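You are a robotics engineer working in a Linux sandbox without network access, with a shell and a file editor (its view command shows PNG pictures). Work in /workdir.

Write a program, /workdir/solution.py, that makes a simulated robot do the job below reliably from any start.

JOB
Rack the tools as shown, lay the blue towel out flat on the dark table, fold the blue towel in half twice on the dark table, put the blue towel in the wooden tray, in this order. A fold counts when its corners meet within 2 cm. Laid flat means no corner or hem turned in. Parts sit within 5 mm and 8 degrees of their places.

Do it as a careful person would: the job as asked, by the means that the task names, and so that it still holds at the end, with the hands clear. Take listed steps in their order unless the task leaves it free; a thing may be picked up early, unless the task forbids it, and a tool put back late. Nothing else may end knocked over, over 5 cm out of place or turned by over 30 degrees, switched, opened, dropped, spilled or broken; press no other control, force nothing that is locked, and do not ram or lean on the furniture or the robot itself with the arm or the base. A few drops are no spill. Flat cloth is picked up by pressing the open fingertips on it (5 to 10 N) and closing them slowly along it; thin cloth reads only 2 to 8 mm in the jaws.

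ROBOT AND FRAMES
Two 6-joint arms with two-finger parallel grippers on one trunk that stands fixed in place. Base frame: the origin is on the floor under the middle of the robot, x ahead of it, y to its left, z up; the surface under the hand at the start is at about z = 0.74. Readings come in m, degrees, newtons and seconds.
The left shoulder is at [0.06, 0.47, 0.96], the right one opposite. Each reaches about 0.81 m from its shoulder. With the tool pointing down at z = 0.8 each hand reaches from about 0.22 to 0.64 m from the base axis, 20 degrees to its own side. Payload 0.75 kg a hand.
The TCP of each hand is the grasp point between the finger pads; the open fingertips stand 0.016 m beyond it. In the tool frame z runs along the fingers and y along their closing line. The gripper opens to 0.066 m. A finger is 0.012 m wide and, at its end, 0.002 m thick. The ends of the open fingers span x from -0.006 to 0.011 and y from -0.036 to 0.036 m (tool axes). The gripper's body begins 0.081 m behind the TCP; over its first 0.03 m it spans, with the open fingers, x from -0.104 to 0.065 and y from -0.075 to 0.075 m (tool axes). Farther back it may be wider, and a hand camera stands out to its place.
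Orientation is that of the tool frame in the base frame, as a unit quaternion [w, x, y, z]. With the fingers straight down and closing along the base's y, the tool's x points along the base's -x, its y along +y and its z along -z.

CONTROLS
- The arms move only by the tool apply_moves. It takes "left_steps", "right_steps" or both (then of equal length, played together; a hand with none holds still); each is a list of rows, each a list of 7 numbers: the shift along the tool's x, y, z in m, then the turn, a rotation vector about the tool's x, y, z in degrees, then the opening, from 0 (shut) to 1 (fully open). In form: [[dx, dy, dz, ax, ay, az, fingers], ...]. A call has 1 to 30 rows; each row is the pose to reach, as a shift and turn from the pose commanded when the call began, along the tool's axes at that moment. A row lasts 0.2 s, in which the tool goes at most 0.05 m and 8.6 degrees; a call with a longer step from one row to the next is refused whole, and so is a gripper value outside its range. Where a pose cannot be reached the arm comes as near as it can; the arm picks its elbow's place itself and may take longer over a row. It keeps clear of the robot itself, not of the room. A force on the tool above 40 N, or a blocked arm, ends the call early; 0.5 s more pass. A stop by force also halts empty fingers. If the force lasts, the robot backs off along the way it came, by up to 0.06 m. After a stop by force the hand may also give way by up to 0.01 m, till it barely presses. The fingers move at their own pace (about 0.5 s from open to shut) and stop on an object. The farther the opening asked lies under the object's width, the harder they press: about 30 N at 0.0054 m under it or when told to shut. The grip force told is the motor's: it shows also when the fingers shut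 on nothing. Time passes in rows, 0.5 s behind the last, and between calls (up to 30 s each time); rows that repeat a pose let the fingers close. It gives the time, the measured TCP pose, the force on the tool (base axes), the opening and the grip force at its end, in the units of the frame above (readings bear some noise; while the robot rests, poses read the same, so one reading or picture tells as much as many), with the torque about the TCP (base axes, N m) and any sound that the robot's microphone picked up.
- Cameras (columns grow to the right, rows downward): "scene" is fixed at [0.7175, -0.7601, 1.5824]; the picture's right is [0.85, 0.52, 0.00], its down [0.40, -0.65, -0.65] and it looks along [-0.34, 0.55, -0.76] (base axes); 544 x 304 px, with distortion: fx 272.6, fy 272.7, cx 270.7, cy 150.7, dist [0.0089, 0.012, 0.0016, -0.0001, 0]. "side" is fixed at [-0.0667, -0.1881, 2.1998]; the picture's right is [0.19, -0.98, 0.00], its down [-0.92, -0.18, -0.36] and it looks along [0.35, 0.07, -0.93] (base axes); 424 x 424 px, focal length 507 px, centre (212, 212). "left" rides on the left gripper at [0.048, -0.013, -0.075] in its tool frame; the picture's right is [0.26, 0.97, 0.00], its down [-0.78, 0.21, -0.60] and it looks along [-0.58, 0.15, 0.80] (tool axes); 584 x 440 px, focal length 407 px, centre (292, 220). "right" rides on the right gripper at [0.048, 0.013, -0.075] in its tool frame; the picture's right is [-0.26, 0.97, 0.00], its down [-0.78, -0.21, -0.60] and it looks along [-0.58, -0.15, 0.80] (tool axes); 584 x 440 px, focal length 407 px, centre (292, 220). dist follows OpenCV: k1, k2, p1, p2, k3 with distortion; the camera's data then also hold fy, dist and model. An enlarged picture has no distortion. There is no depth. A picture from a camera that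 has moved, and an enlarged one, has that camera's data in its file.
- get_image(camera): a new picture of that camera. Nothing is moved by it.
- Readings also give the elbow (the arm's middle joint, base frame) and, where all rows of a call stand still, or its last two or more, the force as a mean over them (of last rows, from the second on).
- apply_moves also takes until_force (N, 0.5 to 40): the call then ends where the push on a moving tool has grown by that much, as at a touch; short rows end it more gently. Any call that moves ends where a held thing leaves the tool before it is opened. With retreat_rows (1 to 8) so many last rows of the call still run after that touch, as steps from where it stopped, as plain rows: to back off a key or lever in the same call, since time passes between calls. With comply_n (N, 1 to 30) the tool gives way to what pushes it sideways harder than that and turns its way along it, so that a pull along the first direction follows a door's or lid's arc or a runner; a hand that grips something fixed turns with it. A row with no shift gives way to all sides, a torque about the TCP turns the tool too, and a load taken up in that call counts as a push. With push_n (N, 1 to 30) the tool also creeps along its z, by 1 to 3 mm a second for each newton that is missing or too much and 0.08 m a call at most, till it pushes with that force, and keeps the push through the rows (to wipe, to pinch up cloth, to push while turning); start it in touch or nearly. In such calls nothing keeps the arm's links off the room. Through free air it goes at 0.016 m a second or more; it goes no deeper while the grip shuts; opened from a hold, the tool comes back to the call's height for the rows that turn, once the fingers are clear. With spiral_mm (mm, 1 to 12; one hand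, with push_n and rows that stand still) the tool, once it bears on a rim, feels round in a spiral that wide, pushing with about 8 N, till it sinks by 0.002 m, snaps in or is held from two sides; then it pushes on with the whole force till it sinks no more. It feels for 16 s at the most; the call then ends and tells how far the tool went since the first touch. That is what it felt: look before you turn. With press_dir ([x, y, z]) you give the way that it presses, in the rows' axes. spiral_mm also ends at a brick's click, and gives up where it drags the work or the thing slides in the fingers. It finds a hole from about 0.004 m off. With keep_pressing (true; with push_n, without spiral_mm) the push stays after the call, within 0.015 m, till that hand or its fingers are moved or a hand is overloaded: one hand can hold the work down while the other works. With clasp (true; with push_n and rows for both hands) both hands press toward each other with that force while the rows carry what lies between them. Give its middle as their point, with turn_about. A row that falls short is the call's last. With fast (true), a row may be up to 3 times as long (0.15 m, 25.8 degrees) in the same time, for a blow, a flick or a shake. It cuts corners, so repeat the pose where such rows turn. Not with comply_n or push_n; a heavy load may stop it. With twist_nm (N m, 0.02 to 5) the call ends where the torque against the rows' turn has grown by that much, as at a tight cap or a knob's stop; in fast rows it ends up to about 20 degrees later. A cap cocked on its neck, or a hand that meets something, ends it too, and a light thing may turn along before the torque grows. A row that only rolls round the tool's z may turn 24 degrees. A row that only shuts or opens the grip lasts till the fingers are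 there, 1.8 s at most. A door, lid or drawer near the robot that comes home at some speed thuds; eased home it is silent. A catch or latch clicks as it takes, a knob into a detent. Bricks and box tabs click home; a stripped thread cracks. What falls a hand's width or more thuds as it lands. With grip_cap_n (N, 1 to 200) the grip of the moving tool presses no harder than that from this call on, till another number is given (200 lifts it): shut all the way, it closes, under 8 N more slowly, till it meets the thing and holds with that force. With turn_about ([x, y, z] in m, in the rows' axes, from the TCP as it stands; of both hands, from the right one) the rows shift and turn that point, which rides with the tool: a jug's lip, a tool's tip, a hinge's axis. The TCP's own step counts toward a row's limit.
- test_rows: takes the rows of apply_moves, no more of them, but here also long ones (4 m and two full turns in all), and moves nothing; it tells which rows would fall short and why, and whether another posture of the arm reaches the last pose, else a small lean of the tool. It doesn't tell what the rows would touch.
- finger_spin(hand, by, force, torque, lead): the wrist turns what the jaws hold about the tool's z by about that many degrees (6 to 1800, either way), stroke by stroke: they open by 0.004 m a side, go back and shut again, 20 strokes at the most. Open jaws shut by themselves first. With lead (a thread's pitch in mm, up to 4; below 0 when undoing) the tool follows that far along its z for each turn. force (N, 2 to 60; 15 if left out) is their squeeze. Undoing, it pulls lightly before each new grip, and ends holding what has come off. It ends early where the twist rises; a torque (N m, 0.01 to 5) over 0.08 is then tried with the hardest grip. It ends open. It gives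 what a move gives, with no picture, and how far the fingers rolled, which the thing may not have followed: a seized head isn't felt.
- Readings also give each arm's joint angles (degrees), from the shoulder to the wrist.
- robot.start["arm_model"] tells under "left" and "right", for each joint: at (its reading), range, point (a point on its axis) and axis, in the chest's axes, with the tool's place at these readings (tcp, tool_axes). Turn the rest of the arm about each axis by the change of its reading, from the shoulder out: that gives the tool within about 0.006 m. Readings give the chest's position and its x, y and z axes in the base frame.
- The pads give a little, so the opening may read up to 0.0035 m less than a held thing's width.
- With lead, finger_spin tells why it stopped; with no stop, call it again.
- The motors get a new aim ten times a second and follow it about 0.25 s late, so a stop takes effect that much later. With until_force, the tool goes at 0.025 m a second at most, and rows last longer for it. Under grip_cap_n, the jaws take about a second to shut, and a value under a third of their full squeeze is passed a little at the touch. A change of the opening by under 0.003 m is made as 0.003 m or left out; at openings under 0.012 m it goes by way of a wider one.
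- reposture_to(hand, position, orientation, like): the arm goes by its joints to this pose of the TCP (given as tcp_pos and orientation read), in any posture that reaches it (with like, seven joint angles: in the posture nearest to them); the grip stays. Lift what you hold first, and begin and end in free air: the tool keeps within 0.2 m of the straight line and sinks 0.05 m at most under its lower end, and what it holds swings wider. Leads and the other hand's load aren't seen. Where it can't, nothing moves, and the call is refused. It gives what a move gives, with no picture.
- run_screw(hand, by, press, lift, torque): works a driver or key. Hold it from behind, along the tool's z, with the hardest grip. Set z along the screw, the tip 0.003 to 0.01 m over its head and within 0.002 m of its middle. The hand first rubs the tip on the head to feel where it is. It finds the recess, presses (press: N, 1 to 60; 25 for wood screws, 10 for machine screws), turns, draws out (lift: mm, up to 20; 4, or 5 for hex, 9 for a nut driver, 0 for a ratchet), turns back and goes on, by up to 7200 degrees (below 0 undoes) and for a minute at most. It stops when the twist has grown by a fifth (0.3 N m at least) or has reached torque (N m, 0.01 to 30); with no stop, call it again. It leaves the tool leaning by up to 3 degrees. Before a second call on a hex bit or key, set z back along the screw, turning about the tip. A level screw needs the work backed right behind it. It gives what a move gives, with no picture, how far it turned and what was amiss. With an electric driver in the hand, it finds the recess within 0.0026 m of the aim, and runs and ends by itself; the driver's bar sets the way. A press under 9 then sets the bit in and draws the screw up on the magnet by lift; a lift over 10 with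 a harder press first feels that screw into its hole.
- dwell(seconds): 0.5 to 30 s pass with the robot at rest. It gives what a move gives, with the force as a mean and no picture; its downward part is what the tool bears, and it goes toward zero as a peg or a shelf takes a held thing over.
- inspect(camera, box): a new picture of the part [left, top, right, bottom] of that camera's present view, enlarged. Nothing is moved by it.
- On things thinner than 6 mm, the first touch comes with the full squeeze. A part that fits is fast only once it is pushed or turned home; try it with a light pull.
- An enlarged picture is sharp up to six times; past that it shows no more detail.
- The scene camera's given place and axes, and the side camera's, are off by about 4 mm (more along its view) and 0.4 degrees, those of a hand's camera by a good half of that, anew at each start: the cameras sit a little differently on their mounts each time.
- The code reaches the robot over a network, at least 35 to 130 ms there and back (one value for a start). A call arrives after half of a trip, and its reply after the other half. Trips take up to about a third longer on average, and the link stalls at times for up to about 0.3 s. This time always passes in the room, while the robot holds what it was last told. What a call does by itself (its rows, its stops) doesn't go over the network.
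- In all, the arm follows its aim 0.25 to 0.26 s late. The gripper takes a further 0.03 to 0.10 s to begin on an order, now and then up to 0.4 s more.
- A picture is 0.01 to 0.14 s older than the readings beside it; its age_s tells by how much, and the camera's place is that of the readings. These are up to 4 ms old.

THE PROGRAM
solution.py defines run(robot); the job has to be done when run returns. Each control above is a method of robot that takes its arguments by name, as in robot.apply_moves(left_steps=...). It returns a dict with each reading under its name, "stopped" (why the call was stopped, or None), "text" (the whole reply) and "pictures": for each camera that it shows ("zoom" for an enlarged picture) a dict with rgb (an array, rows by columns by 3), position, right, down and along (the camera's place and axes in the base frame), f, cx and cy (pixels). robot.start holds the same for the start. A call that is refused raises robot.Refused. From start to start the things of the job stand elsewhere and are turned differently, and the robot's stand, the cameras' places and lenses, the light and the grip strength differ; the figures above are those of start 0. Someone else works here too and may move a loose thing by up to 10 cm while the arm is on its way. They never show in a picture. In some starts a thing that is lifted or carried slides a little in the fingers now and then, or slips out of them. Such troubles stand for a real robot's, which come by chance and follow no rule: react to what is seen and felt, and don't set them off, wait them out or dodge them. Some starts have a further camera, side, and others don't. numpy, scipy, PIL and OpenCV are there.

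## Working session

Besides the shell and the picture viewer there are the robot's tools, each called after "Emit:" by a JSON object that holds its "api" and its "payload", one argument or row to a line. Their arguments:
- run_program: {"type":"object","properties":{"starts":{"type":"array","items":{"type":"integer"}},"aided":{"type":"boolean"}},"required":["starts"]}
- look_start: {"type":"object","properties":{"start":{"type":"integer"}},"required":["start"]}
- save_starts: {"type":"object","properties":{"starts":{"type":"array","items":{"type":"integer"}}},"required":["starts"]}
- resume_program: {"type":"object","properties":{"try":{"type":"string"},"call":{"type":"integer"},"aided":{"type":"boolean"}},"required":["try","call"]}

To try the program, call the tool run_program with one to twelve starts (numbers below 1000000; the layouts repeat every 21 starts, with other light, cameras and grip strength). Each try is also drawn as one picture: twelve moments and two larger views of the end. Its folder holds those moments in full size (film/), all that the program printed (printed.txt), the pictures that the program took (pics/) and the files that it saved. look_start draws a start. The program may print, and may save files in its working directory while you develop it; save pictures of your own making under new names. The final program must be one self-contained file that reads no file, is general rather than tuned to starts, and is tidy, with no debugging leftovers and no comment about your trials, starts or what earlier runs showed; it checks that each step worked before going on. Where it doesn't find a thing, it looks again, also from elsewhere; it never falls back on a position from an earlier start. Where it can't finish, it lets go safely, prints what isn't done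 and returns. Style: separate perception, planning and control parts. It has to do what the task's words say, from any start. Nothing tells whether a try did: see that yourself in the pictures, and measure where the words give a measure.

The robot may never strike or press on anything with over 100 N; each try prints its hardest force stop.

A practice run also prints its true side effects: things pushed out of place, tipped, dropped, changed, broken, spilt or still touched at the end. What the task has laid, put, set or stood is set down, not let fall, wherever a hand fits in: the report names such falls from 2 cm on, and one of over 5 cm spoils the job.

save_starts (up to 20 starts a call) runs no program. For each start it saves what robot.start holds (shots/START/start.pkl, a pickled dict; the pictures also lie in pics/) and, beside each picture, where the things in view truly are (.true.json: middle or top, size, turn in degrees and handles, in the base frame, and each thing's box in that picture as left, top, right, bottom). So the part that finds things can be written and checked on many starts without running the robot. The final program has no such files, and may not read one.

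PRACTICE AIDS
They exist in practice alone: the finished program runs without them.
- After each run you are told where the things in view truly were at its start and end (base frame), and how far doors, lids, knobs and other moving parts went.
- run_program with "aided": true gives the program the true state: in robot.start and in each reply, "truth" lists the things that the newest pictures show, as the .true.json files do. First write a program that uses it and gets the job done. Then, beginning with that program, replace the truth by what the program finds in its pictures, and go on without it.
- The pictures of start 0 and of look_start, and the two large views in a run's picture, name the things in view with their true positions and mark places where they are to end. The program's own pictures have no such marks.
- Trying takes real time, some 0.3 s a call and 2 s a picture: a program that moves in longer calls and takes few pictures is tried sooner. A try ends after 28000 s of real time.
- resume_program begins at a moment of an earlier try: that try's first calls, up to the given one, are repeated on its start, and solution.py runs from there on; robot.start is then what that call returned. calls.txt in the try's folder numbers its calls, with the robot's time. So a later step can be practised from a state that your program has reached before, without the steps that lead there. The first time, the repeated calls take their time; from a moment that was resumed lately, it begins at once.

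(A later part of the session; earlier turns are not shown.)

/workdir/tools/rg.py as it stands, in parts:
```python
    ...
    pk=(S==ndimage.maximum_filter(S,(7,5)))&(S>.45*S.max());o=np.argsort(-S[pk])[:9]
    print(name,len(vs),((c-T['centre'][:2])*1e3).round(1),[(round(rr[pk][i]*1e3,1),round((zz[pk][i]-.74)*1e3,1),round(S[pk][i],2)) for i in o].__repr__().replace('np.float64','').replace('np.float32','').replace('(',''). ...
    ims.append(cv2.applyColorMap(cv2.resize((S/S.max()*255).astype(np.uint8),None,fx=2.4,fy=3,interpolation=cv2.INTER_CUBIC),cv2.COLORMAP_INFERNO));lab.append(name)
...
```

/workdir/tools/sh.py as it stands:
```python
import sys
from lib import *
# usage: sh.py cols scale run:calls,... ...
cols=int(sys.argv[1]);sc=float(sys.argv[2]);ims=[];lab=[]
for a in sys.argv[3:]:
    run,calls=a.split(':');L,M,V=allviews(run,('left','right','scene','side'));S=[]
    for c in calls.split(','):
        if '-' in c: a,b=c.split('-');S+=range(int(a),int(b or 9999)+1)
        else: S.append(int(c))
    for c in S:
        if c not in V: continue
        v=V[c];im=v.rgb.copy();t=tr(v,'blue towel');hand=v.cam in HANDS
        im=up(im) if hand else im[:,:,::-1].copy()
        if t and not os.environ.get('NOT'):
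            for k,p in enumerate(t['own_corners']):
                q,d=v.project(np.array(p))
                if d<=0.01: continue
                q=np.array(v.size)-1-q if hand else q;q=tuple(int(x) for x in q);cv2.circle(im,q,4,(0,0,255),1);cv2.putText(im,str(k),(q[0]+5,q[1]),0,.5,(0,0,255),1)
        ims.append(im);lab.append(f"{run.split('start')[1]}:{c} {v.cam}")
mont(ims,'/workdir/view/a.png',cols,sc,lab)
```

View /workdir/view/a.png

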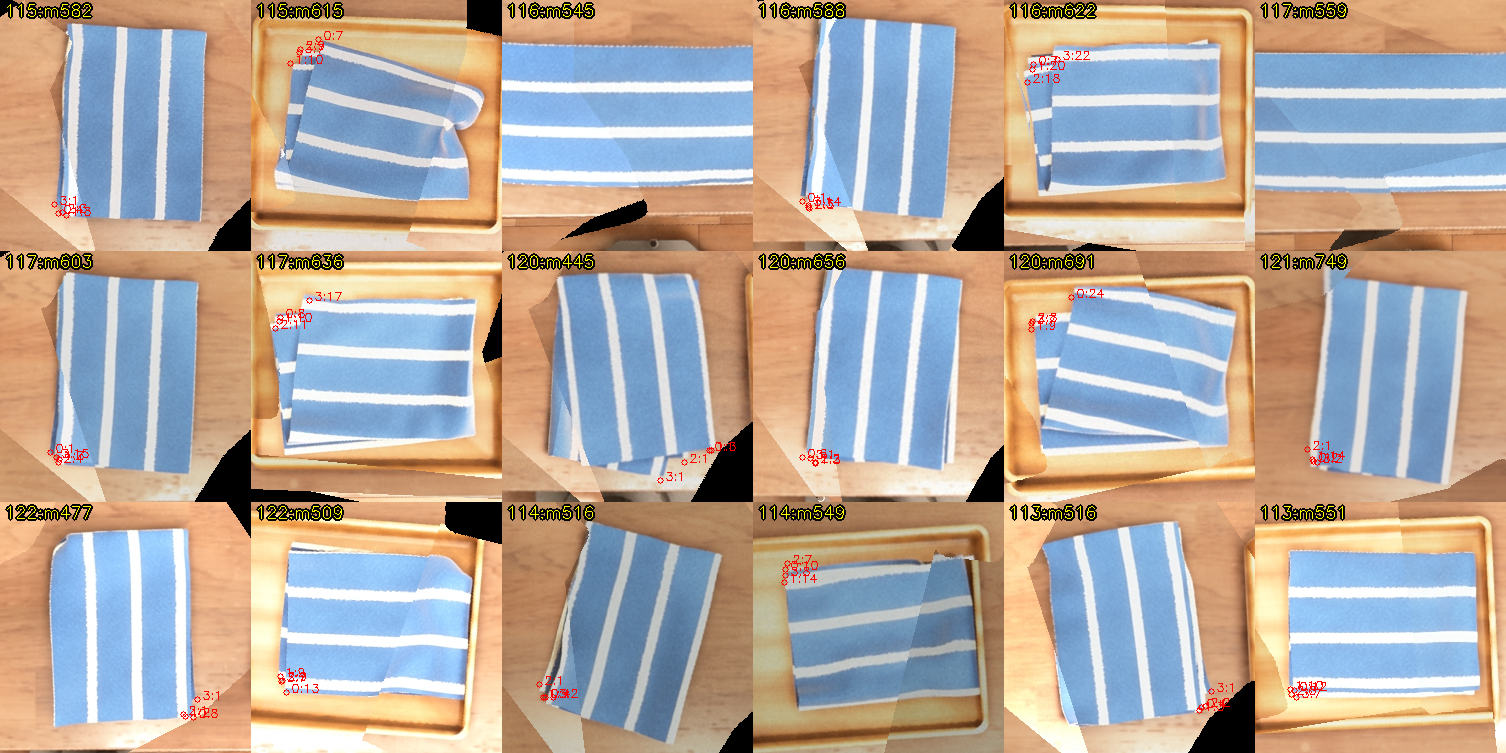

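```bash
cd /workdir; ls -t exp/*.py | head -70 | tr '\n' ' '; echo; ls -d src_* ; ls runs | sed 's/_start.*//' | uniq -c | tr '\n' ' '; echo; grep -l -i "packet\|scoop" exp/*.py | tr '\n' ' '; cat src/h_towel_plan.py | sed -n 1,122p
```

```text
exp/cl11.py exp/j1.py exp/f14.py exp/dev.py exp/f13.py exp/f12.py exp/f11.py exp/f10.py exp/f9.py exp/f8.py exp/cl10.py exp/dev2.py exp/cl9.py exp/dev3.py exp/f7.py exp/f6.py exp/f5.py exp/f4.py exp/cl8.py exp/f3.py exp/f2.py exp/r2.py exp/r1.py exp/t1.py exp/cl7.py exp/e3.py exp/e2.py exp/e1.py exp/p1.py exp/cl6.py exp/g1.py exp/cl5.py exp/cl4.py exp/cl3.py exp/cl2.py exp/cl1.py exp/ctl.py exp/calib.py exp/base.py 
src_042
src_045
src_046
src_049
src_050
src_051
src_066
src_068
src_069
      1 003       4 004       1 005       1 006       6 007       4 008       4 009       1 010       1 011       1 012       1 013       4 014       1 015       8 016       1 017       8 018      10 019       7 020       1 021       1 022       1 023       1 024       1 025       1 026       1 027       1 028       1 029       1 030       1 031      12 032      12 033       6 034       4 035       3 036       8 037      10 038       8 039       8 040      12 041      12 042       1 043       1 044      12 045       1 046       1 047       1 048       1 049      12 050      12 051       1 052       1 053       1 054       1 055       1 056       1 057       1 058       1 059       1 060       1 061       1 062       1 063       1 064       1 065       1 066       1 067      12 068      12 069      12 070 
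exp/cl11.py exp/cl7.py exp/cl8.py exp/cl9.py exp/f10.py exp/f11.py exp/f12.py exp/f13.py exp/f3.py exp/f8.py exp/f9.py # ======================================================================================
# Planning: where and how to work the towel
# ======================================================================================

PINCH_OPENING = 0.056
PACKET_LEAN = 11.0  # of the hand that turns up the second fold, toward its outer finger
# Its way in that: how far outside the edge the outer fingertip is, how high, and the opening.
TURN_UP = ((0.007, 0.0, 0.066), (-0.007, -0.001, 0.048), (-0.021, 0.018, 0.040), (-0.032, 0.028, 0.040), (-0.027, 0.003, 0.048), (-0.034, 0.006, 0.014))
PACKET_READING = (0.00275, 0.0095)  # of jaws that hold all layers of the folded towel by their faces
RIDGE_READING = (0.003, 0.008)  # likewise, with both layers of the strip's ridge in them
FIRST_FOLD_X = 0.445
# The way of the hand that lays the folded towel in the tray: how far beyond the tray's middle, and how high.
TRAY_PATH = ((-0.32, 0.225), (-0.16, 0.18), (-0.09, 0.16), (-0.03, 0.11), (0.025, 0.055), (0.062, 0.028))
CLOTH_SQUEEZE, PACKET_SQUEEZE = 15.0, 20.0
TIP_DEPTH = 0.040  # from a tip of the cloth to the middle of a pinch that closes toward it
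SIDE_INSET, HEM_INSET = 0.022, 0.036  # from the short and the long edge to the middle of a pinch at a true corner
FINGER_HALF_WIDTH = 0.005
FOLD_INSET, OPEN_INSET = 0.012, 0.018  # from the strip's closed and its open edge to the pinches that make the second fold
RIDGE_DRAWS = (0.040, 0.032, 0.024)  # so far the pinch at the closed edge is drawn outward, which raises the ridge at the open one
RIDGE_HEIGHTS = ((0.018, 0.013), (0.034, 0.013), (0.048, 0.010))  # of that pinch and of the other hand's fingertips, for each try
TOP_SHORTER = (0.0035, 0.002)  # each fold lies so far from the middle, toward the half that comes to lie on top
TILT_CREEP = 0.00012  # for each degree of tilt, pressed fingers end so much farther out
BEFORE_TABLE = TABLE_FRONT - 0.04  # cloth that hangs here is wiped straight by the table's edge as it is drawn on
AHEAD, LEFTWARD = np.eye(2)

# A posture on the cloth, and the side (along the tool's y) of the inner finger.
Pinch = namedtuple("Pinch", "posture inner cost")
# The yaws of the hands that hold the cloth, the way from the right one to the left, how far the cloth hangs down,
# and whether the two tips of each hand are to stay level.
Hang = namedtuple("Hang", "yaws apart drop upright")


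def beyond_reach(planner, places, reach):
    return np.maximum(length(places - planner.model.shoulder[:2]) - reach, 0.0)


def plan_lane(planners, room):
    """A free strip along which the right hand can draw out the towel: where its tip is to end, and the direction."""
    x, y, angle = options(np.arange(0.33, 0.44, 0.01), np.arange(-0.12, 0.20, 0.01), np.arange(-60.0, -19.0, 5.0))
    tip, way = np.stack([x, y], -1), direction(angle)
    entry = tip - way * ((x - BEFORE_TABLE) / way[:, 0])[:, None]
    strip = entry[:, None] + np.linspace(0.0, 1.0, 14)[:, None] * (tip + 0.39 * way - entry)[:, None]
    cost = np.maximum(0.10 - room.distance(at_height(strip, TABLE_Z), ["base plate"]), 0.0).max(-1)
    cost += 2.0 * (beyond_reach(planners["right"], entry, 0.70) + beyond_reach(planners["right"], strip[:, -1], 0.66)
                   + beyond_reach(planners["left"], tip + 0.06 * way, 0.58))
    best = np.argmin(cost + 0.01 * np.abs(angle + 45.0) / 20 + 0.05 * length(tip - [0.36, 0.04]))
    return tip[best], way[best]


def plan_spot(planners, room):
    """Middle of the place for the flat towel, whose long edges run along the table's front edge."""
    centre = np.stack(options(np.arange(0.405, 0.426, 0.005), np.arange(-0.20, 0.16, 0.005)), -1)
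    half = np.array([TOWEL_SHORT, TOWEL_LONG]) / 2
    cost = 2.0 * room.crowding(centre - 0.02 * AHEAD, half + 0.02 * AHEAD, 0.04) + 0.4 * room.crowding(centre, half, 0.10)
    for hand in HANDS:
        hold = centre + (half - 0.025) * [1.0, SIDE[hand]]
        cost += (beyond_reach(planners[hand], hold, 0.56) / 0.15) ** 2 + 0.5 * room.crowding(hold, 0.0, 0.10, over=0.85)
    return centre[np.argmin(cost + 0.2 * length(centre - [0.42, -0.02]) + 25.0 * np.maximum(0.415 - centre[:, 0], 0.0))]


def plan_run(planners, room, y):
    """How far out the hanging towel may touch down, to be drawn toward the robot from there."""
    x = np.arange(0.50, 0.605, 0.01)
    middle = np.stack([x, 0 * x + y], -1)
    cost = np.maximum.accumulate(room.crowding(middle, (0.01, TOWEL_LONG / 2), 0.04))
    cost += sum(3.0 * beyond_reach(planners[hand], middle + SIDE[hand] * 0.16 * LEFTWARD, 0.65) for hand in HANDS)
    return x[np.argmin(cost - x)]


def ridge_choices(planner, place, along, slack):
    """Postures for a pinch that raises a ridge about along this way, with the lower corners of the fingers at the place."""
    flip, off, tilt = options((0.0, 180.0), np.unique(np.linspace(-slack, slack, 5)), np.arange(-45.0, 46.0, 3.0))
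    yaw = bearing(along) + flip + off
    poses = tool_at(at_height(place - TILT_CREEP * tilt[:, None] * direction(yaw), CLOTH_Z), attitude(yaw, tilt))
    poses = Pose(poses.p - poses.R[..., 0] * FINGER_HALF_WIDTH * np.clip(tilt / 4, -1.0, 1.0)[:, None], poses.R)
    ranking = planner.ranked(poses, (tilt / 30) ** 2 + np.abs(off) / 8, gap=0.006, most=100, opening=PINCH_OPENING, touch_table=True, other=False)
    return [Pinch(choice.posture, 1.0, choice.cost) for choice in ranking]


def plan_ridge(planners, closed, opened):
    """For pinches at these places of the strip: the hand for the closed side, its draw, and a Pinch for each hand after the draw."""
    along = unit(closed - opened)
    for draw in along * np.array(RIDGE_DRAWS)[:, None]:
        plans = [(far, draw, choose_together(planners, {far: ridge_choices(planners[far], closed + draw, along, 0.0),
                                                        OTHER[far]: ridge_choices(planners[OTHER[far]], opened + draw, along, 24.0)}, 0.024)) for far in HANDS]
        if any(plan[2] for plan in plans):
            return min((plan for plan in plans if plan[2]), key=lambda plan: sum(pinch.cost for pinch in plan[2].values()))
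    raise Trouble("the strip's middle is out of reach")


def pinch_choices(planner, places, inward, cost=0.0, later_turn=0.0, slack=25.0, anchored=False, onward=0.0, z=CLOTH_Z, **how):
    """Postures for a pinch at one of the places that closes about along the inward way, the best first.

    The fingers start either side of the place and meet there; if anchored, they meet where the inner one starts.
    The hand has to be able to go on by the onward shift.
    """
    places, inward = np.atleast_2d(places), np.atleast_2d(inward)
    index, flip, off, tilt = options(np.arange(len(places)), (-90.0, 90.0), np.unique(np.linspace(-slack, slack, 11)), np.arange(-24.0, 43.0, 6.0))
    closing = bearing(inward)[index] + off
    follow = direction(closing) * anchored * PINCH_OPENING / 2 + onward
    creep = direction(closing + flip) * TILT_CREEP * tilt[:, None]
    poses = tool_at(at_height(places[index] - creep, z), attitude(closing + flip, tilt))
    roll = wrap(closing + flip - planner.model.heading(places[index]))
    cost = (np.broadcast_to(cost, len(places))[index] + np.abs(off) / 20 + np.abs(tilt) / 30 + np.abs(roll) / 200
            + np.maximum(np.maximum(np.abs(roll), np.abs(roll + later_turn)) - 110.0, 0.0) / 20)
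    fine = planner.usable(Pose(poses.p + at_height(follow, 0.0), poses.R))[1] > 0
    fine &= places[index, 0] - np.abs(direction(closing)[:, 0]) * PINCH_OPENING / 2 > TABLE_FRONT + 0.008
    return [Pinch(choice.posture, -np.sign(flip[choice.index]), choice.cost)
            for choice in planner.ranked(poses, np.where(fine, cost, np.inf), gap=0.006, most=40, opening=PINCH_OPENING, touch_table=True, **how)]


def grip_at(corner):
    """Place and inward way of a pinch at this end of a long edge. It closes along the short edge, so that this hangs straight."""
    short_edge = across(corner.long_edge) * np.sign(across(corner.long_edge) @ corner.inward)
    return corner.place + SIDE_INSET * corner.long_edge + HEM_INSET * short_edge, short_edge


def plan_pinches(planners, places, **how):
    """A Pinch for each hand at its (places, inward ways[, cost, later turn]), or None."""
    return choose_together(planners, {hand: pinch_choices(planners[hand], *place, **how) for hand, place in places.items()})
```

```bash
cd /workdir; for f in f3 f8 f9 f10 f11 cl7 cl8 cl11; do echo "##### $f"; cut -c1-200 exp/$f.py | head -42; done | head -220; grep -n "def into_tray" -A22 src_046/r_towel.py | cut -c1-200
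```

```text
##### f3
TMAX=1e9
def main(robot):
    b,_=boot(robot);T=true_room(b,robot);W=TowelWork(b,np.array([.38,.05]))
    if int(hashlib_key(robot))%21==14: b.room.solids.pop('shaker cap')
    m=W.map_towel();c=plan_packet(b.planners,b.room);W.fold_strip(m,c);W.place=c-[.11,0];m=W.map_towel();note('FOLD2',spread_of(robot))
    t=tray_of(T);W.into_tray(m,t);W.place=t.centre;W.map_towel(['right']);note('TRAY',spread_of(robot))
##### f8
TMAX=520
def main(robot):
    b,_=boot(robot);T=true_room(b,robot);X=Things(b);W=TowelWork(b,X);W.place=np.array(T['blue towel']['centre'][:2])
    t=T['wooden tray'];b.room.solids.pop('wooden tray');X.put('tray',Pose(at_height(t['centre'],TABLE_Z),turn(2,t['yaw'])))
    VAR.update(tent=.018,over=.013,draw=.04,inset=.012,firm=1.2,steps=0,bite=.046,parts=[slice(1,7),slice(7,11)])
    towel=W.map_towel(STAGE_HEIGHTS[2])
    W.fold_strip(towel,plan_packet(b.planners,b.room));towel=W.map_towel(STAGE_HEIGHTS[3]);note('PACKET',towel.rectangle().size,spread_of(robot))
    W.into_tray(towel);towel=W.map_towel(STAGE_HEIGHTS[4]);note('TRAY',towel.rectangle().size,spread_of(robot))
##### f9
TMAX=520
def take(W,edge,outward):
    b=W.body;arm=W.arms['right'];r=b.robot
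    def st(tag,look='right'):
        b.look(look);note(tag,'w %.1f/%.0f'%(arm.width*1e3,arm.squeeze),'tip %s'%((arm.fingertip-at_height(edge,TABLE_Z))*1e3).round(),corners(r),spread_of(r))
    ch={'left':pinch_choices(W.planners['left'],edge-.15*outward,outward,slack=90.,other=False),'right':pinch_choices(W.planners['right'],edge-VAR['mid']*outward,-outward,slack=0.,other=False)}
    found=choose_together(W.planners,ch,.035)
    T=W.hover(found);note([round(np.degrees(np.arccos(-t.R[2,2]))) for t in T.values()],[round(yaw_of(t.R)) for t in T.values()])
    b.set_grips({'left':.02},grip_cap_n=NO_CAP)
    b.settle({h:raised(t,.028) for h,t in T.items()})
    W.touch_down({'left':raised(T['left'],.003)},8.,keep_pressing=True)
    t=T['right'];t=tool_at(t.p+t.R@FINGERTIP+.003*UP,turn(2,bearing(outward))@turn(1,VAR['lean'])@turn(2,-bearing(outward))@t.R)
    W.close_on_cloth({'right':t},VAR['F'],False);st('first')
    low=arm.pose;low=Pose(low.p,T['right'].R);low=tool_at(arm.fingertip,T['right'].R)
    b.steer({'right':shifted(low,-VAR['back']*outward,VAR['up'])},.04);st('up')
    b.set_grips({'right':VAR['open']},3,grip_cap_n=NO_CAP);st('open')
    b.steer({'right':shifted(low,-VAR['back2']*outward,VAR['over'])},.04);st('down')
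    b.set_grips({'right':0.},5,grip_cap_n=CLOTH_SQUEEZE);W.tighten(['right']);st('face')
    b.lift(['left'],.09);W.park('left')
    return outward
def main(robot):
    b,_=boot(robot);T=true_room(b,robot);X=Things(b);W=TowelWork(b,X);W.place=np.array(T['blue towel']['centre'][:2])
    t=T['wooden tray'];b.room.solids.pop('wooden tray');X.put('tray',Pose(at_height(t['centre'],TABLE_Z),turn(2,t['yaw'])));X.sight_again=lambda n:True
    VAR.update(mid=.026,lean=2.,F=5.,back=.018,up=.027,open=.032,back2=.020,over=.010,tray=((-.25,.19),(-.20,.15),(-.12,.085),(-.05,.05),(.055,.028)))
    W.take_packet=lambda towel:take(W,np.array([.484,-.004]),np.array([1.,0.]))
    W.into_tray(None);W.place=np.array(t['centre'][:2]);v=W.view_from_above('right',W.place,.35);note('TRAY',TowelMap([v],CLOTH_Z+.009).rectangle().size,corners(robot),spread_of(robot))
##### f10
TMAX=520
def take(W,edge,outward):
    b=W.body;arm=W.arms['right'];r=b.robot
    def st(tag,look='right'):
        b.look(look);note(tag,'w %.1f/%.0f'%(arm.width*1e3,arm.squeeze),'tip %s'%((arm.fingertip-at_height(edge,TABLE_Z))*1e3).round(),corners(r),spread_of(r))
    W.park('left')
    ch=ridge_choices(W.planners['right'],edge-VAR['inset']*outward+VAR['side']*across(outward),outward,0.)
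    T=W.hover({'right':ch[0]},VAR['op']);t=raised(T['right'],.004);note(round(np.degrees(np.arccos(-t.R[2,2]))),round(yaw_of(t.R)))
    b.settle({'right':raised(t,.028)});st('over')
    W.touch_down({'right':t},VAR['F']);miss(b,'right',t);st('down')
    W.work_fingers(['right'],np.append(np.linspace(VAR['op'],0.,9)[1:],[0.]*3),VAR['F'],0,grip_cap_n=VAR['sq']);st('shut')
    W.tighten(['right'])
    return outward
def main(robot):
    b,_=boot(robot);T=true_room(b,robot);X=Things(b);W=TowelWork(b,X);W.place=np.array(T['blue towel']['centre'][:2])
    t=T['wooden tray'];b.room.solids.pop('wooden tray');X.put('tray',Pose(at_height(t['centre'],TABLE_Z),turn(2,t['yaw'])));X.sight_again=lambda n:True
    VAR.update(inset=.021,side=0.,op=.056,F=9.,sq=20.,tray=((-.25,.21),(-.20,.165),(-.12,.09),(-.05,.05),(.075,.028)))
    W.take_packet=lambda towel:take(W,np.array([.484,-.004]),np.array([1.,0.]))
    W.into_tray(None);W.place=np.array(t['centre'][:2]);v=W.view_from_above('right',W.place,.35);note('TRAY',TowelMap([v],CLOTH_Z+.009).rectangle().size,corners(robot),spread_of(robot))
##### f11
TMAX=520
def take(W,edge,outward):
    b=W.body;arm=W.arms['right'];r=b.robot;op=VAR['op'];L=VAR['lean']
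    def st(tag,look='right'):
        b.look(look);note(tag,'w %.1f/%.0f'%(arm.width*1e3,arm.squeeze),'tip %s'%((arm.fingertip-at_height(edge,TABLE_Z))*1e3).round(),corners(r),spread_of(r))
    ch={'right':pinch_choices(W.planners['right'],edge+(VAR['out']-op/2)*outward,-outward,slack=0.,other=False)}
    if VAR['pin']: ch['left']=ridge_choices(W.planners['left'],edge-VAR['pin']*outward+.02*across(outward),outward,40.)
    else: W.park('left')
    m=W.planners['right'].model;sh=lambda c,d:c._replace(posture=m.inverse(shifted(m.forward(c.posture),d*outward)))
    found=choose_together(W.planners,{**ch,'right':[sh(c,-.045) for c in ch['right']]},.025);found['right']=sh(found['right'],.045)
    T=W.hover(found,op);note([round(np.degrees(np.arccos(-t.R[2,2]))) for t in T.values()],[round(yaw_of(t.R)) for t in T.values()])
    if VAR['pin']:
        b.set_grips({'left':.02},grip_cap_n=NO_CAP);b.settle({'left':raised(T['left'],.028)})
        W.touch_down({'left':raised(T['left'],.003)},8.,keep_pressing=True)
    t=T['right'];t=tool_at(t.p+t.R@FINGERTIP+(op/2*np.sin(np.radians(L))-.002)*UP,turn(2,bearing(outward))@turn(1,L)@turn(2,-bearing(outward))@t.R)
    b.settle({'right':raised(t,.028)})
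    W.touch_down({'right':t},VAR['F']);miss(b,'right',t);st('down')
    for d in VAR['push']:
        b.shift({'right':shifted(arm.aim,-d*outward)},.04,1,**b.pushing(['right'],VAR['F']));st('pushed')
    for o in VAR['gaps']:
        W.work_fingers(['right'],np.append(np.linspace(arm.grip,o,5)[1:],[o]*(3 if o==0 else 1)),VAR['F'],VAR['in'],grip_cap_n=VAR['sq']);st('shut')
    W.tighten(['right'])
    if VAR['pin']: b.lift(['left'],.09);W.park('left')
    return outward
def main(robot):
    b,_=boot(robot);T=true_room(b,robot);X=Things(b);W=TowelWork(b,X);W.place=np.array(T['blue towel']['centre'][:2])
    t=T['wooden tray'];b.room.solids.pop('wooden tray');X.put('tray',Pose(at_height(t['centre'],TABLE_Z),turn(2,t['yaw'])));X.sight_again=lambda n:True
    VAR.update(out=.010,op=.066,lean=10.,F=3.,sq=20.,pin=.16,push=(.04,.025),gaps=(.03,0.),tray=((-.25,.19),(-.20,.15),(-.12,.085),(-.05,.05),(.055,.028)));VAR['in']=0.
    W.take_packet=lambda towel:take(W,np.array([.484,-.004]),np.array([1.,0.]))
    W.into_tray(None);W.place=np.array(t['centre'][:2]);v=W.view_from_above('right',W.place,.35);note('TRAY',TowelMap([v],CLOTH_Z+.009).rectangle().size,corners(robot),spread_of(robot))
##### cl7
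TMAX=380
def main(robot):
    b,_=boot(robot);T=true_room(b,robot);W=TowelWork(b,np.array(T['blue towel']['centre'][:2]));v=variant()
    VAR.update([dict(lift=.015),dict(lift=.03,F=4.),dict()][v%3]);note(VAR)
    if int(hashlib_key(robot))%21==14:
        if robot.start['t']>0: b.room.solids.pop('shaker cap')
        else: remove(b,T,'shaker cap',np.array([.5,.52]))
    centre,way=plan_spot(b.planners,b.room)
    if robot.start['t']>0: W.place=centre;m=W.map_towel()
    else: m=W.spread(centre,way)
    globals()["TMAX"]=robot.t+190;note('FLAT')
    c,w=plan_strip(b.planners,b.room);W.fold_sheet(m,c,w);W.place=c;m=W.map_towel();note('FOLD1',c,bearing(w),spread_of(robot))
    c=plan_packet(b.planners,b.room);W.fold_strip(m,-w,c);W.place=c;m=W.map_towel();note('FOLD2',spread_of(robot))
    t=tray_of(T);W.into_tray(m,t);W.place=t.centre;W.map_towel();note('TRAY',spread_of(robot))
##### cl8
TMAX=430
def main(robot):
    b,_=boot(robot);T=true_room(b,robot);W=TowelWork(b,np.array(T['blue towel']['centre'][:2]));v=variant()
    if int(hashlib_key(robot))%21==14: remove(b,T,'shaker cap',np.array([.5,.52]))
    centre=plan_spot(b.planners,b.room);note('spot',centre);m=W.spread(centre)
    globals()["TMAX"]=max(robot.t+170,520);note('FLAT');v=variant()
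    VAR.update([dict(along=.025),dict(side=.013),dict(along=.038)][v%3]);note(VAR)
    W.fold_sheet(m,centre[1]);W.place=centre-[.05,0];m=W.map_towel();note('FOLD1',spread_of(robot))
    c=plan_packet(b.planners,b.room);W.fold_strip(m,c);W.place=c-[.11,0];m=W.map_towel();note('FOLD2',spread_of(robot))
    while robot.t<400 and length(tc(robot)[:,None]-tc(robot)).max()<.03:
        o,_=W.take_packet(m);W.lay_forward(W.hoist(PACKET_DROP,turned=-bearing(o)),c,.015);m=W.map_towel();note('AGAIN',spread_of(robot))
    t=tray_of(T);W.into_tray(m,t);W.place=t.centre;W.map_towel(['right']);note('TRAY',spread_of(robot))
##### cl11
TMAX=880
HEAD=((7,0,66),(-7,-1,48),(-21,18,40))
HOPS=dict(A=((-38,30,36),(-42,5,36),(-42,8,14)),B=((-38,30,36),(-31,4,46),(-33,7,14)),C=((-38,30,36),(-22,3,54),(-32,5,14)),
 D=((-36,32,36),(-50,42,36),(-38,4,50),(-42,7,14)),E=((-32,28,40),(-30,4,44),(-38,6,14)),F=((-36,32,36),(-50,42,36),(-28,4,60),(-40,6,14)))
_pc=pinch_choices
def main(robot):
    global TURN_UP,RIDGE_HEIGHTS,PACKET_READING,pinch_choices
    b,_=boot(robot);T=true_room(b,robot);X=Things(b);W=TowelWork(b,X);W.place=np.array(T['blue towel']['centre'][:2])
    t=T['wooden tray'];b.room.solids.pop('wooden tray');X.put('tray',Pose(at_height(t['centre'],TABLE_Z),turn(2,t['yaw'])))
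    if int(hashlib_key(robot))%21==14: remove(b,T,'shaker cap',np.array([.5,.52]))
    v=variant()
    if v%2: RIDGE_HEIGHTS=((0.030,0.017),(0.042,0.013),(0.052,0.010))
    lay,go,take=W.lay_forward,W.let_go,W.take_packet;st=dict(n=0,rel=0)
    def lay2(hang,end,back=.01,dip=.05):
        if back==.02 and not st['rel']:
            st['rel']=1
            for k in range(2):
                W.let_go=lambda h:None
                try: lay(hang,end,back,dip)
                finally: W.let_go=go
                note('LAY',k,spread_of(robot))
                h=W.hoist(hang.drop,upright=True,turned=0.)
                s=1 if v%4<2 else -1
                try:
                    W.carry({a:y+45*s for a,y in h.yaws.items()},turn(2,45*s)[:2,:2]@h.apart,[((.40,end[1]),hang.drop+.09)],upright=True)
                    if k==0:
                        W.bring(h,((.22,end[1]),hang.drop+.08),speed=.15)
                        for i in range(7): note('swing',robot.t,corners_now(W))
                except Trouble: note('no turn')
                hang=h
        lay(hang,end,back,dip)
    W.lay_forward=lay2
    def take2(towel):
        global TURN_UP,PACKET_READING,pinch_choices
        n=st['n'];st['n']+=1;name='ABCDEF'[(n+v)%6];tilted=(n//6+n+v//6)%2
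        TURN_UP=tuple(tuple(x/1e3 for x in s) for s in HEAD+HOPS[name]);real=robot.t>760 or n>=12
        PACKET_READING=(.0034,.0095) if real else (1,0)
        note('HOP',name,tilted,real,corners(robot),spread_of(robot))
        if tilted: pinch_choices=lambda pl,*a,**k:sorted(_pc(pl,*a,**k),key=lambda c:-pl.model.forward(c.posture).R[2,2]>np.cos(np.radians(15)))
        try: return take(towel)
        finally: pinch_choices=_pc
    W.take_packet=take2
435:    def into_tray(self, towel, tray):
436-        """Take the folded towel by its closed corner and draw it over a corner of the tray's rim."""
437-        outward, long_edge = self.take_packet(towel)
438-        way, yaw = plan_way_in(self.planners["right"], tray, outward, long_edge, self.yaws()["right"])
439-        note('way', bearing(way), yaw, self.yaws()["right"])  #DEV
440-        hang, rim = self.hoist(PACKET_DROP, turned=yaw - self.yaws()["right"]), tray.centre - 0.154 * way
441-        self.bring(hang, rim - 0.06 * way, PACKET_DROP + 0.09, 0.15, hold=3)
442-        for along, height in ((-0.06, PACKET_DROP + 0.02), (0.02, PACKET_DROP), (0.10, 0.11), (0.19, 0.06), (0.23, 0.035)):
443-            note('tray', (corners(self.body.robot), spread_of(self.body.robot)) if self.body.look('scene') else 0)  #DEV
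444-            self.bring(hang, rim + along * way, height, upright=height < 0.05)
445-        self.lower(["right"], 0.008, 0.012 * way, TABLE_Z + 0.008)
446-        self.let_go(["right"])
447-
448-
```

```bash
cd /workdir; for r in 050 051 068 069; do for d in runs/${r}_start*; do grep -HE "scooped|tray 0|tray \[|packet (edge)?" $d/o.txt | sed 's/np.float64//g; s/runs.//; s/.o.txt//' | grep -vE "again|edge" | sed -E 's/\[ *([0-9-]+) +([0-9-]+) +([0-9-]+)\]/\3/g' | cut -c1-130; done; done | head -70
```

```text
050_start14:[300 555s] tray 793 742 741 794 open 0.15 D01 108 D23 168 D03 21 D12 82 max 168
050_start14:[302 556s] tray 762 741 748 772 open 0.15 D01 100 D23 167 D03 29 D12 88 max 167
050_start14:[304 558s] tray 765 741 744 751 open 0.16 D01 85 D23 187 D03 50 D12 102 max 187
050_start14:[306 560s] tray 764 741 752 747 open 0.24 D01 79 D23 202 D03 81 D12 101 max 202
050_start14:[308 562s] tray 772 741 747 747 open 0.29 D01 65 D23 199 D03 64 D12 108 max 199
050_start14:[311 564s] tray 759 744 749 747 open 0.3 D01 51 D23 198 D03 52 D12 122 max 198
050_start25:[249 450s] tray 741 804 800 741 open 0.13 D01 125 D23 156 D03 43 D12 88 max 177
050_start25:[251 452s] tray 754 765 762 746 open 0.15 D01 122 D23 170 D03 48 D12 77 max 179
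050_start25:[253 454s] tray 741 780 768 752 open 0.16 D01 134 D23 158 D03 55 D12 52 max 178
050_start25:[255 457s] tray 741 775 771 752 open 0.25 D01 146 D23 149 D03 51 D12 38 max 182
050_start25:[257 459s] tray 741 781 747 766 open 0.27 D01 147 D23 167 D03 42 D12 41 max 167
050_start25:[260 461s] tray 746 769 747 785 open 0.28 D01 136 D23 170 D03 54 D12 30 max 170
050_start39:[281 455s] tray 811 800 802 807 open 0.07 D01 20 D23 12 D03 18 D12 11 max 22
050_start39:[283 457s] tray 773 762 764 769 open 0.07 D01 19 D23 11 D03 18 D12 11 max 22
050_start39:[285 459s] tray 772 769 771 773 open 0.11 D01 24 D23 2 D03 20 D12 5 max 24
050_start39:[287 461s] tray 747 750 751 753 open 0.16 D01 22 D23 2 D03 17 D12 5 max 22
050_start39:[289 463s] tray 747 749 751 752 open 0.23 D01 22 D23 2 D03 17 D12 6 max 22
050_start39:[292 465s] tray 747 750 751 753 open 0.25 D01 22 D23 2 D03 17 D12 5 max 22
050_start56:[190 324s] tray 840 746 743 779 open 0.16 D01 188 D23 180 D03 77 D12 77 max 239
050_start56:[192 326s] tray 803 741 741 741 open 0.18 D01 184 D23 172 D03 81 D12 75 max 233
050_start56:[194 328s] tray 793 741 741 754 open 0.22 D01 212 D23 191 D03 101 D12 98 max 229
050_start56:[196 330s] tray 747 741 741 758 open 0.3 D01 213 D23 196 D03 116 D12 96 max 236
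050_start56:[198 332s] tray 747 741 741 756 open 0.29 D01 183 D23 177 D03 96 D12 71 max 203
050_start56:[201 335s] tray 747 745 741 747 open 0.31 D01 177 D23 162 D03 100 D12 46 max 208
050_start89:[317 508s] tray 809 802 800 813 open 0.06 D01 8 D23 15 D03 12 D12 4 max 15
050_start89:[319 509s] tray 775 768 766 779 open 0.06 D01 8 D23 14 D03 11 D12 4 max 14
050_start89:[321 511s] tray 770 773 770 778 open 0.1 D01 19 D23 11 D03 21 D12 9 max 26
050_start89:[323 513s] tray 747 751 750 752 open 0.16 D01 15 D23 9 D03 19 D12 9 max 23
050_start89:[325 516s] tray 747 750 750 752 open 0.23 D01 15 D23 10 D03 19 D12 9 max 24
050_start89:[328 518s] tray 747 751 750 752 open 0.25 D01 14 D23 9 D03 18 D12 8 max 21
051_start89:[305 490s] tray 809 802 802 810 open 0.06 D01 13 D23 8 D03 19 D12 6 max 19
051_start89:[307 491s] tray 775 769 769 777 open 0.06 D01 13 D23 8 D03 19 D12 5 max 19
051_start89:[309 493s] tray 766 764 766 771 open 0.08 D01 13 D23 9 D03 19 D12 4 max 19
051_start89:[311 496s] tray 747 749 749 747 open 0.14 D01 8 D23 15 D03 31 D12 10 max 31
051_start89:[313 498s] tray 747 750 750 747 open 0.2 D01 10 D23 14 D03 31 D12 10 max 31
051_start89:[316 500s] tray 747 749 749 747 open 0.22 D01 9 D23 11 D03 28 D12 10 max 28
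068_start101:[648 962s] scooped 0.0029 22.3 743 741 742 744 open 0.23 D01 62 D23 9 D03 58 D12 5 max 66
068_start102:[530 739s] scooped 0.0075 13.2 745 746 743 741 open 0.24 D01 13 D23 7 D03 6 D12 4 max 13
068_start102:[534 747s] tray 0.0022 759 747 747 759 open 0.07 D01 18 D23 18 D03 25 D12 16 max 25
068_start102:[537 753s] tray 755 753 749 747 open 0.25 D01 9 D23 8 D03 9 D12 9 max 11
068_start104:[682 1007s] scooped 0.0029 17.8 742 741 742 743 open 0.25 D01 7 D23 15 D03 3 D12 9 max 15
068_start104:[715 1047s] scooped 0.0029 18.2 742 741 742 743 open 0.24 D01 7 D23 19 D03 2 D12 13 max 19
068_start104:[746 1081s] scooped 0.0 17.2 742 741 741 743 open 0.27 D01 6 D23 27 D03 1 D12 21 max 27
068_start105:[786 1160s] scooped 0.0032 20.2 742 758 741 741 open 0.24 D01 22 D23 46 D03 7 D12 40 max 49
068_start105:[815 1193s] scooped 0.0029 20.3 742 757 741 741 open 0.24 D01 22 D23 46 D03 6 D12 36 max 48
068_start105:[844 1226s] scooped 0.0 24.0 742 757 741 741 open 0.26 D01 22 D23 46 D03 6 D12 36 max 48
068_start108:[467 640s] scooped 0.0058 16.9 741 741 744 743 open 0.22 D01 99 D23 5 D03 3 D12 101 max 101
068_start108:[471 648s] tray 0.005 767 776 773 771 open 0.07 D01 25 D23 14 D03 8 D12 40 max 40
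068_start108:[474 654s] tray 747 747 750 749 open 0.23 D01 26 D23 3 D03 4 D12 25 max 26
068_start111:[661 1001s] scooped 0.0042 25.9 747 746 745 741 open 0.22 D01 5 D23 7 D03 10 D12 4 max 11
068_start111:[665 1009s] tray 0.0042 777 771 770 770 open 0.06 D01 10 D23 10 D03 24 D12 12 max 24
068_start111:[668 1015s] tray 770 768 767 758 open 0.22 D01 2 D23 18 D03 18 D12 3 max 18
069_start102:[408 669s] scooped 0.0033 8.2 743 745 741 741 open 0.24 D01 8 D23 7 D03 5 D12 5 max 10
069_start102:[437 708s] scooped 0.0 19.2 743 745 741 741 open 0.26 D01 13 D23 6 D03 4 D12 6 max 13
069_start102:[463 742s] scooped 0.0 18.4 743 745 741 741 open 0.26 D01 12 D23 6 D03 4 D12 6 max 12
069_start102:[491 779s] scooped 0.0 18.6 743 745 741 741 open 0.26 D01 13 D23 7 D03 4 D12 5 max 13
069_start102:[519 820s] scooped 0.0022 9.1 743 747 741 741 open 0.24 D01 25 D23 7 D03 4 D12 17 max 25
069_start102:[548 865s] scooped 0.0062 10.1 742 747 741 741 open 0.23 D01 30 D23 6 D03 5 D12 21 max 30
069_start102:[552 873s] tray 0.0048 773 824 753 745 open 0.07 D01 59 D23 23 D03 34 D12 77 max 81
069_start102:[555 879s] tray 756 749 747 748 open 0.27 D01 56 D23 24 D03 31 D12 61 max 77
069_start105:[278 437s] scooped 0.0032 20.7 741 742 744 747 open 0.25 D01 36 D23 13 D03 23 D12 2 max 36
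069_start105:[307 475s] scooped 0.0 17.0 741 742 744 747 open 0.27 D01 36 D23 12 D03 24 D12 2 max 36
069_start105:[333 511s] scooped 0.0052 20.5 741 742 744 749 open 0.25 D01 37 D23 22 D03 23 D12 2 max 37
069_start105:[362 549s] scooped 0.0 25.8 741 742 744 749 open 0.27 D01 37 D23 27 D03 24 D12 4 max 39
069_start105:[388 584s] scooped 0.0 18.1 741 742 744 750 open 0.27 D01 37 D23 26 D03 24 D12 3 max 38
069_start105:[414 620s] scooped 0.0038 20.4 741 743 744 748 open 0.25 D01 37 D23 34 D03 27 D12 5 max 40
069_start105:[441 657s] scooped 0.0 20.6 741 743 744 747 open 0.25 D01 36 D23 34 D03 26 D12 5 max 40
069_start105:[469 695s] scooped 0.0 0.0 741 743 744 747 open 0.27 D01 37 D23 33 D03 27 D12 5 max 40
069_start105:[495 731s] scooped 0.0029 20.1 741 743 744 747 open 0.24 D01 37 D23 36 D03 27 D12 5 max 40
069_start105:[524 770s] scooped 0.0 5.6 741 744 745 745 open 0.27 D01 37 D23 45 D03 28 D12 6 max 45
```

```bash
cd /workdir/tools; rm -f ../view/a.png; NOT=1 python3 sh.py 4 0.62 070_start113:528-535 070_start114:528-535 070_start122:488-495 070_start116:601-608 2>&1 | tail -3
```

```text
(no output)
```

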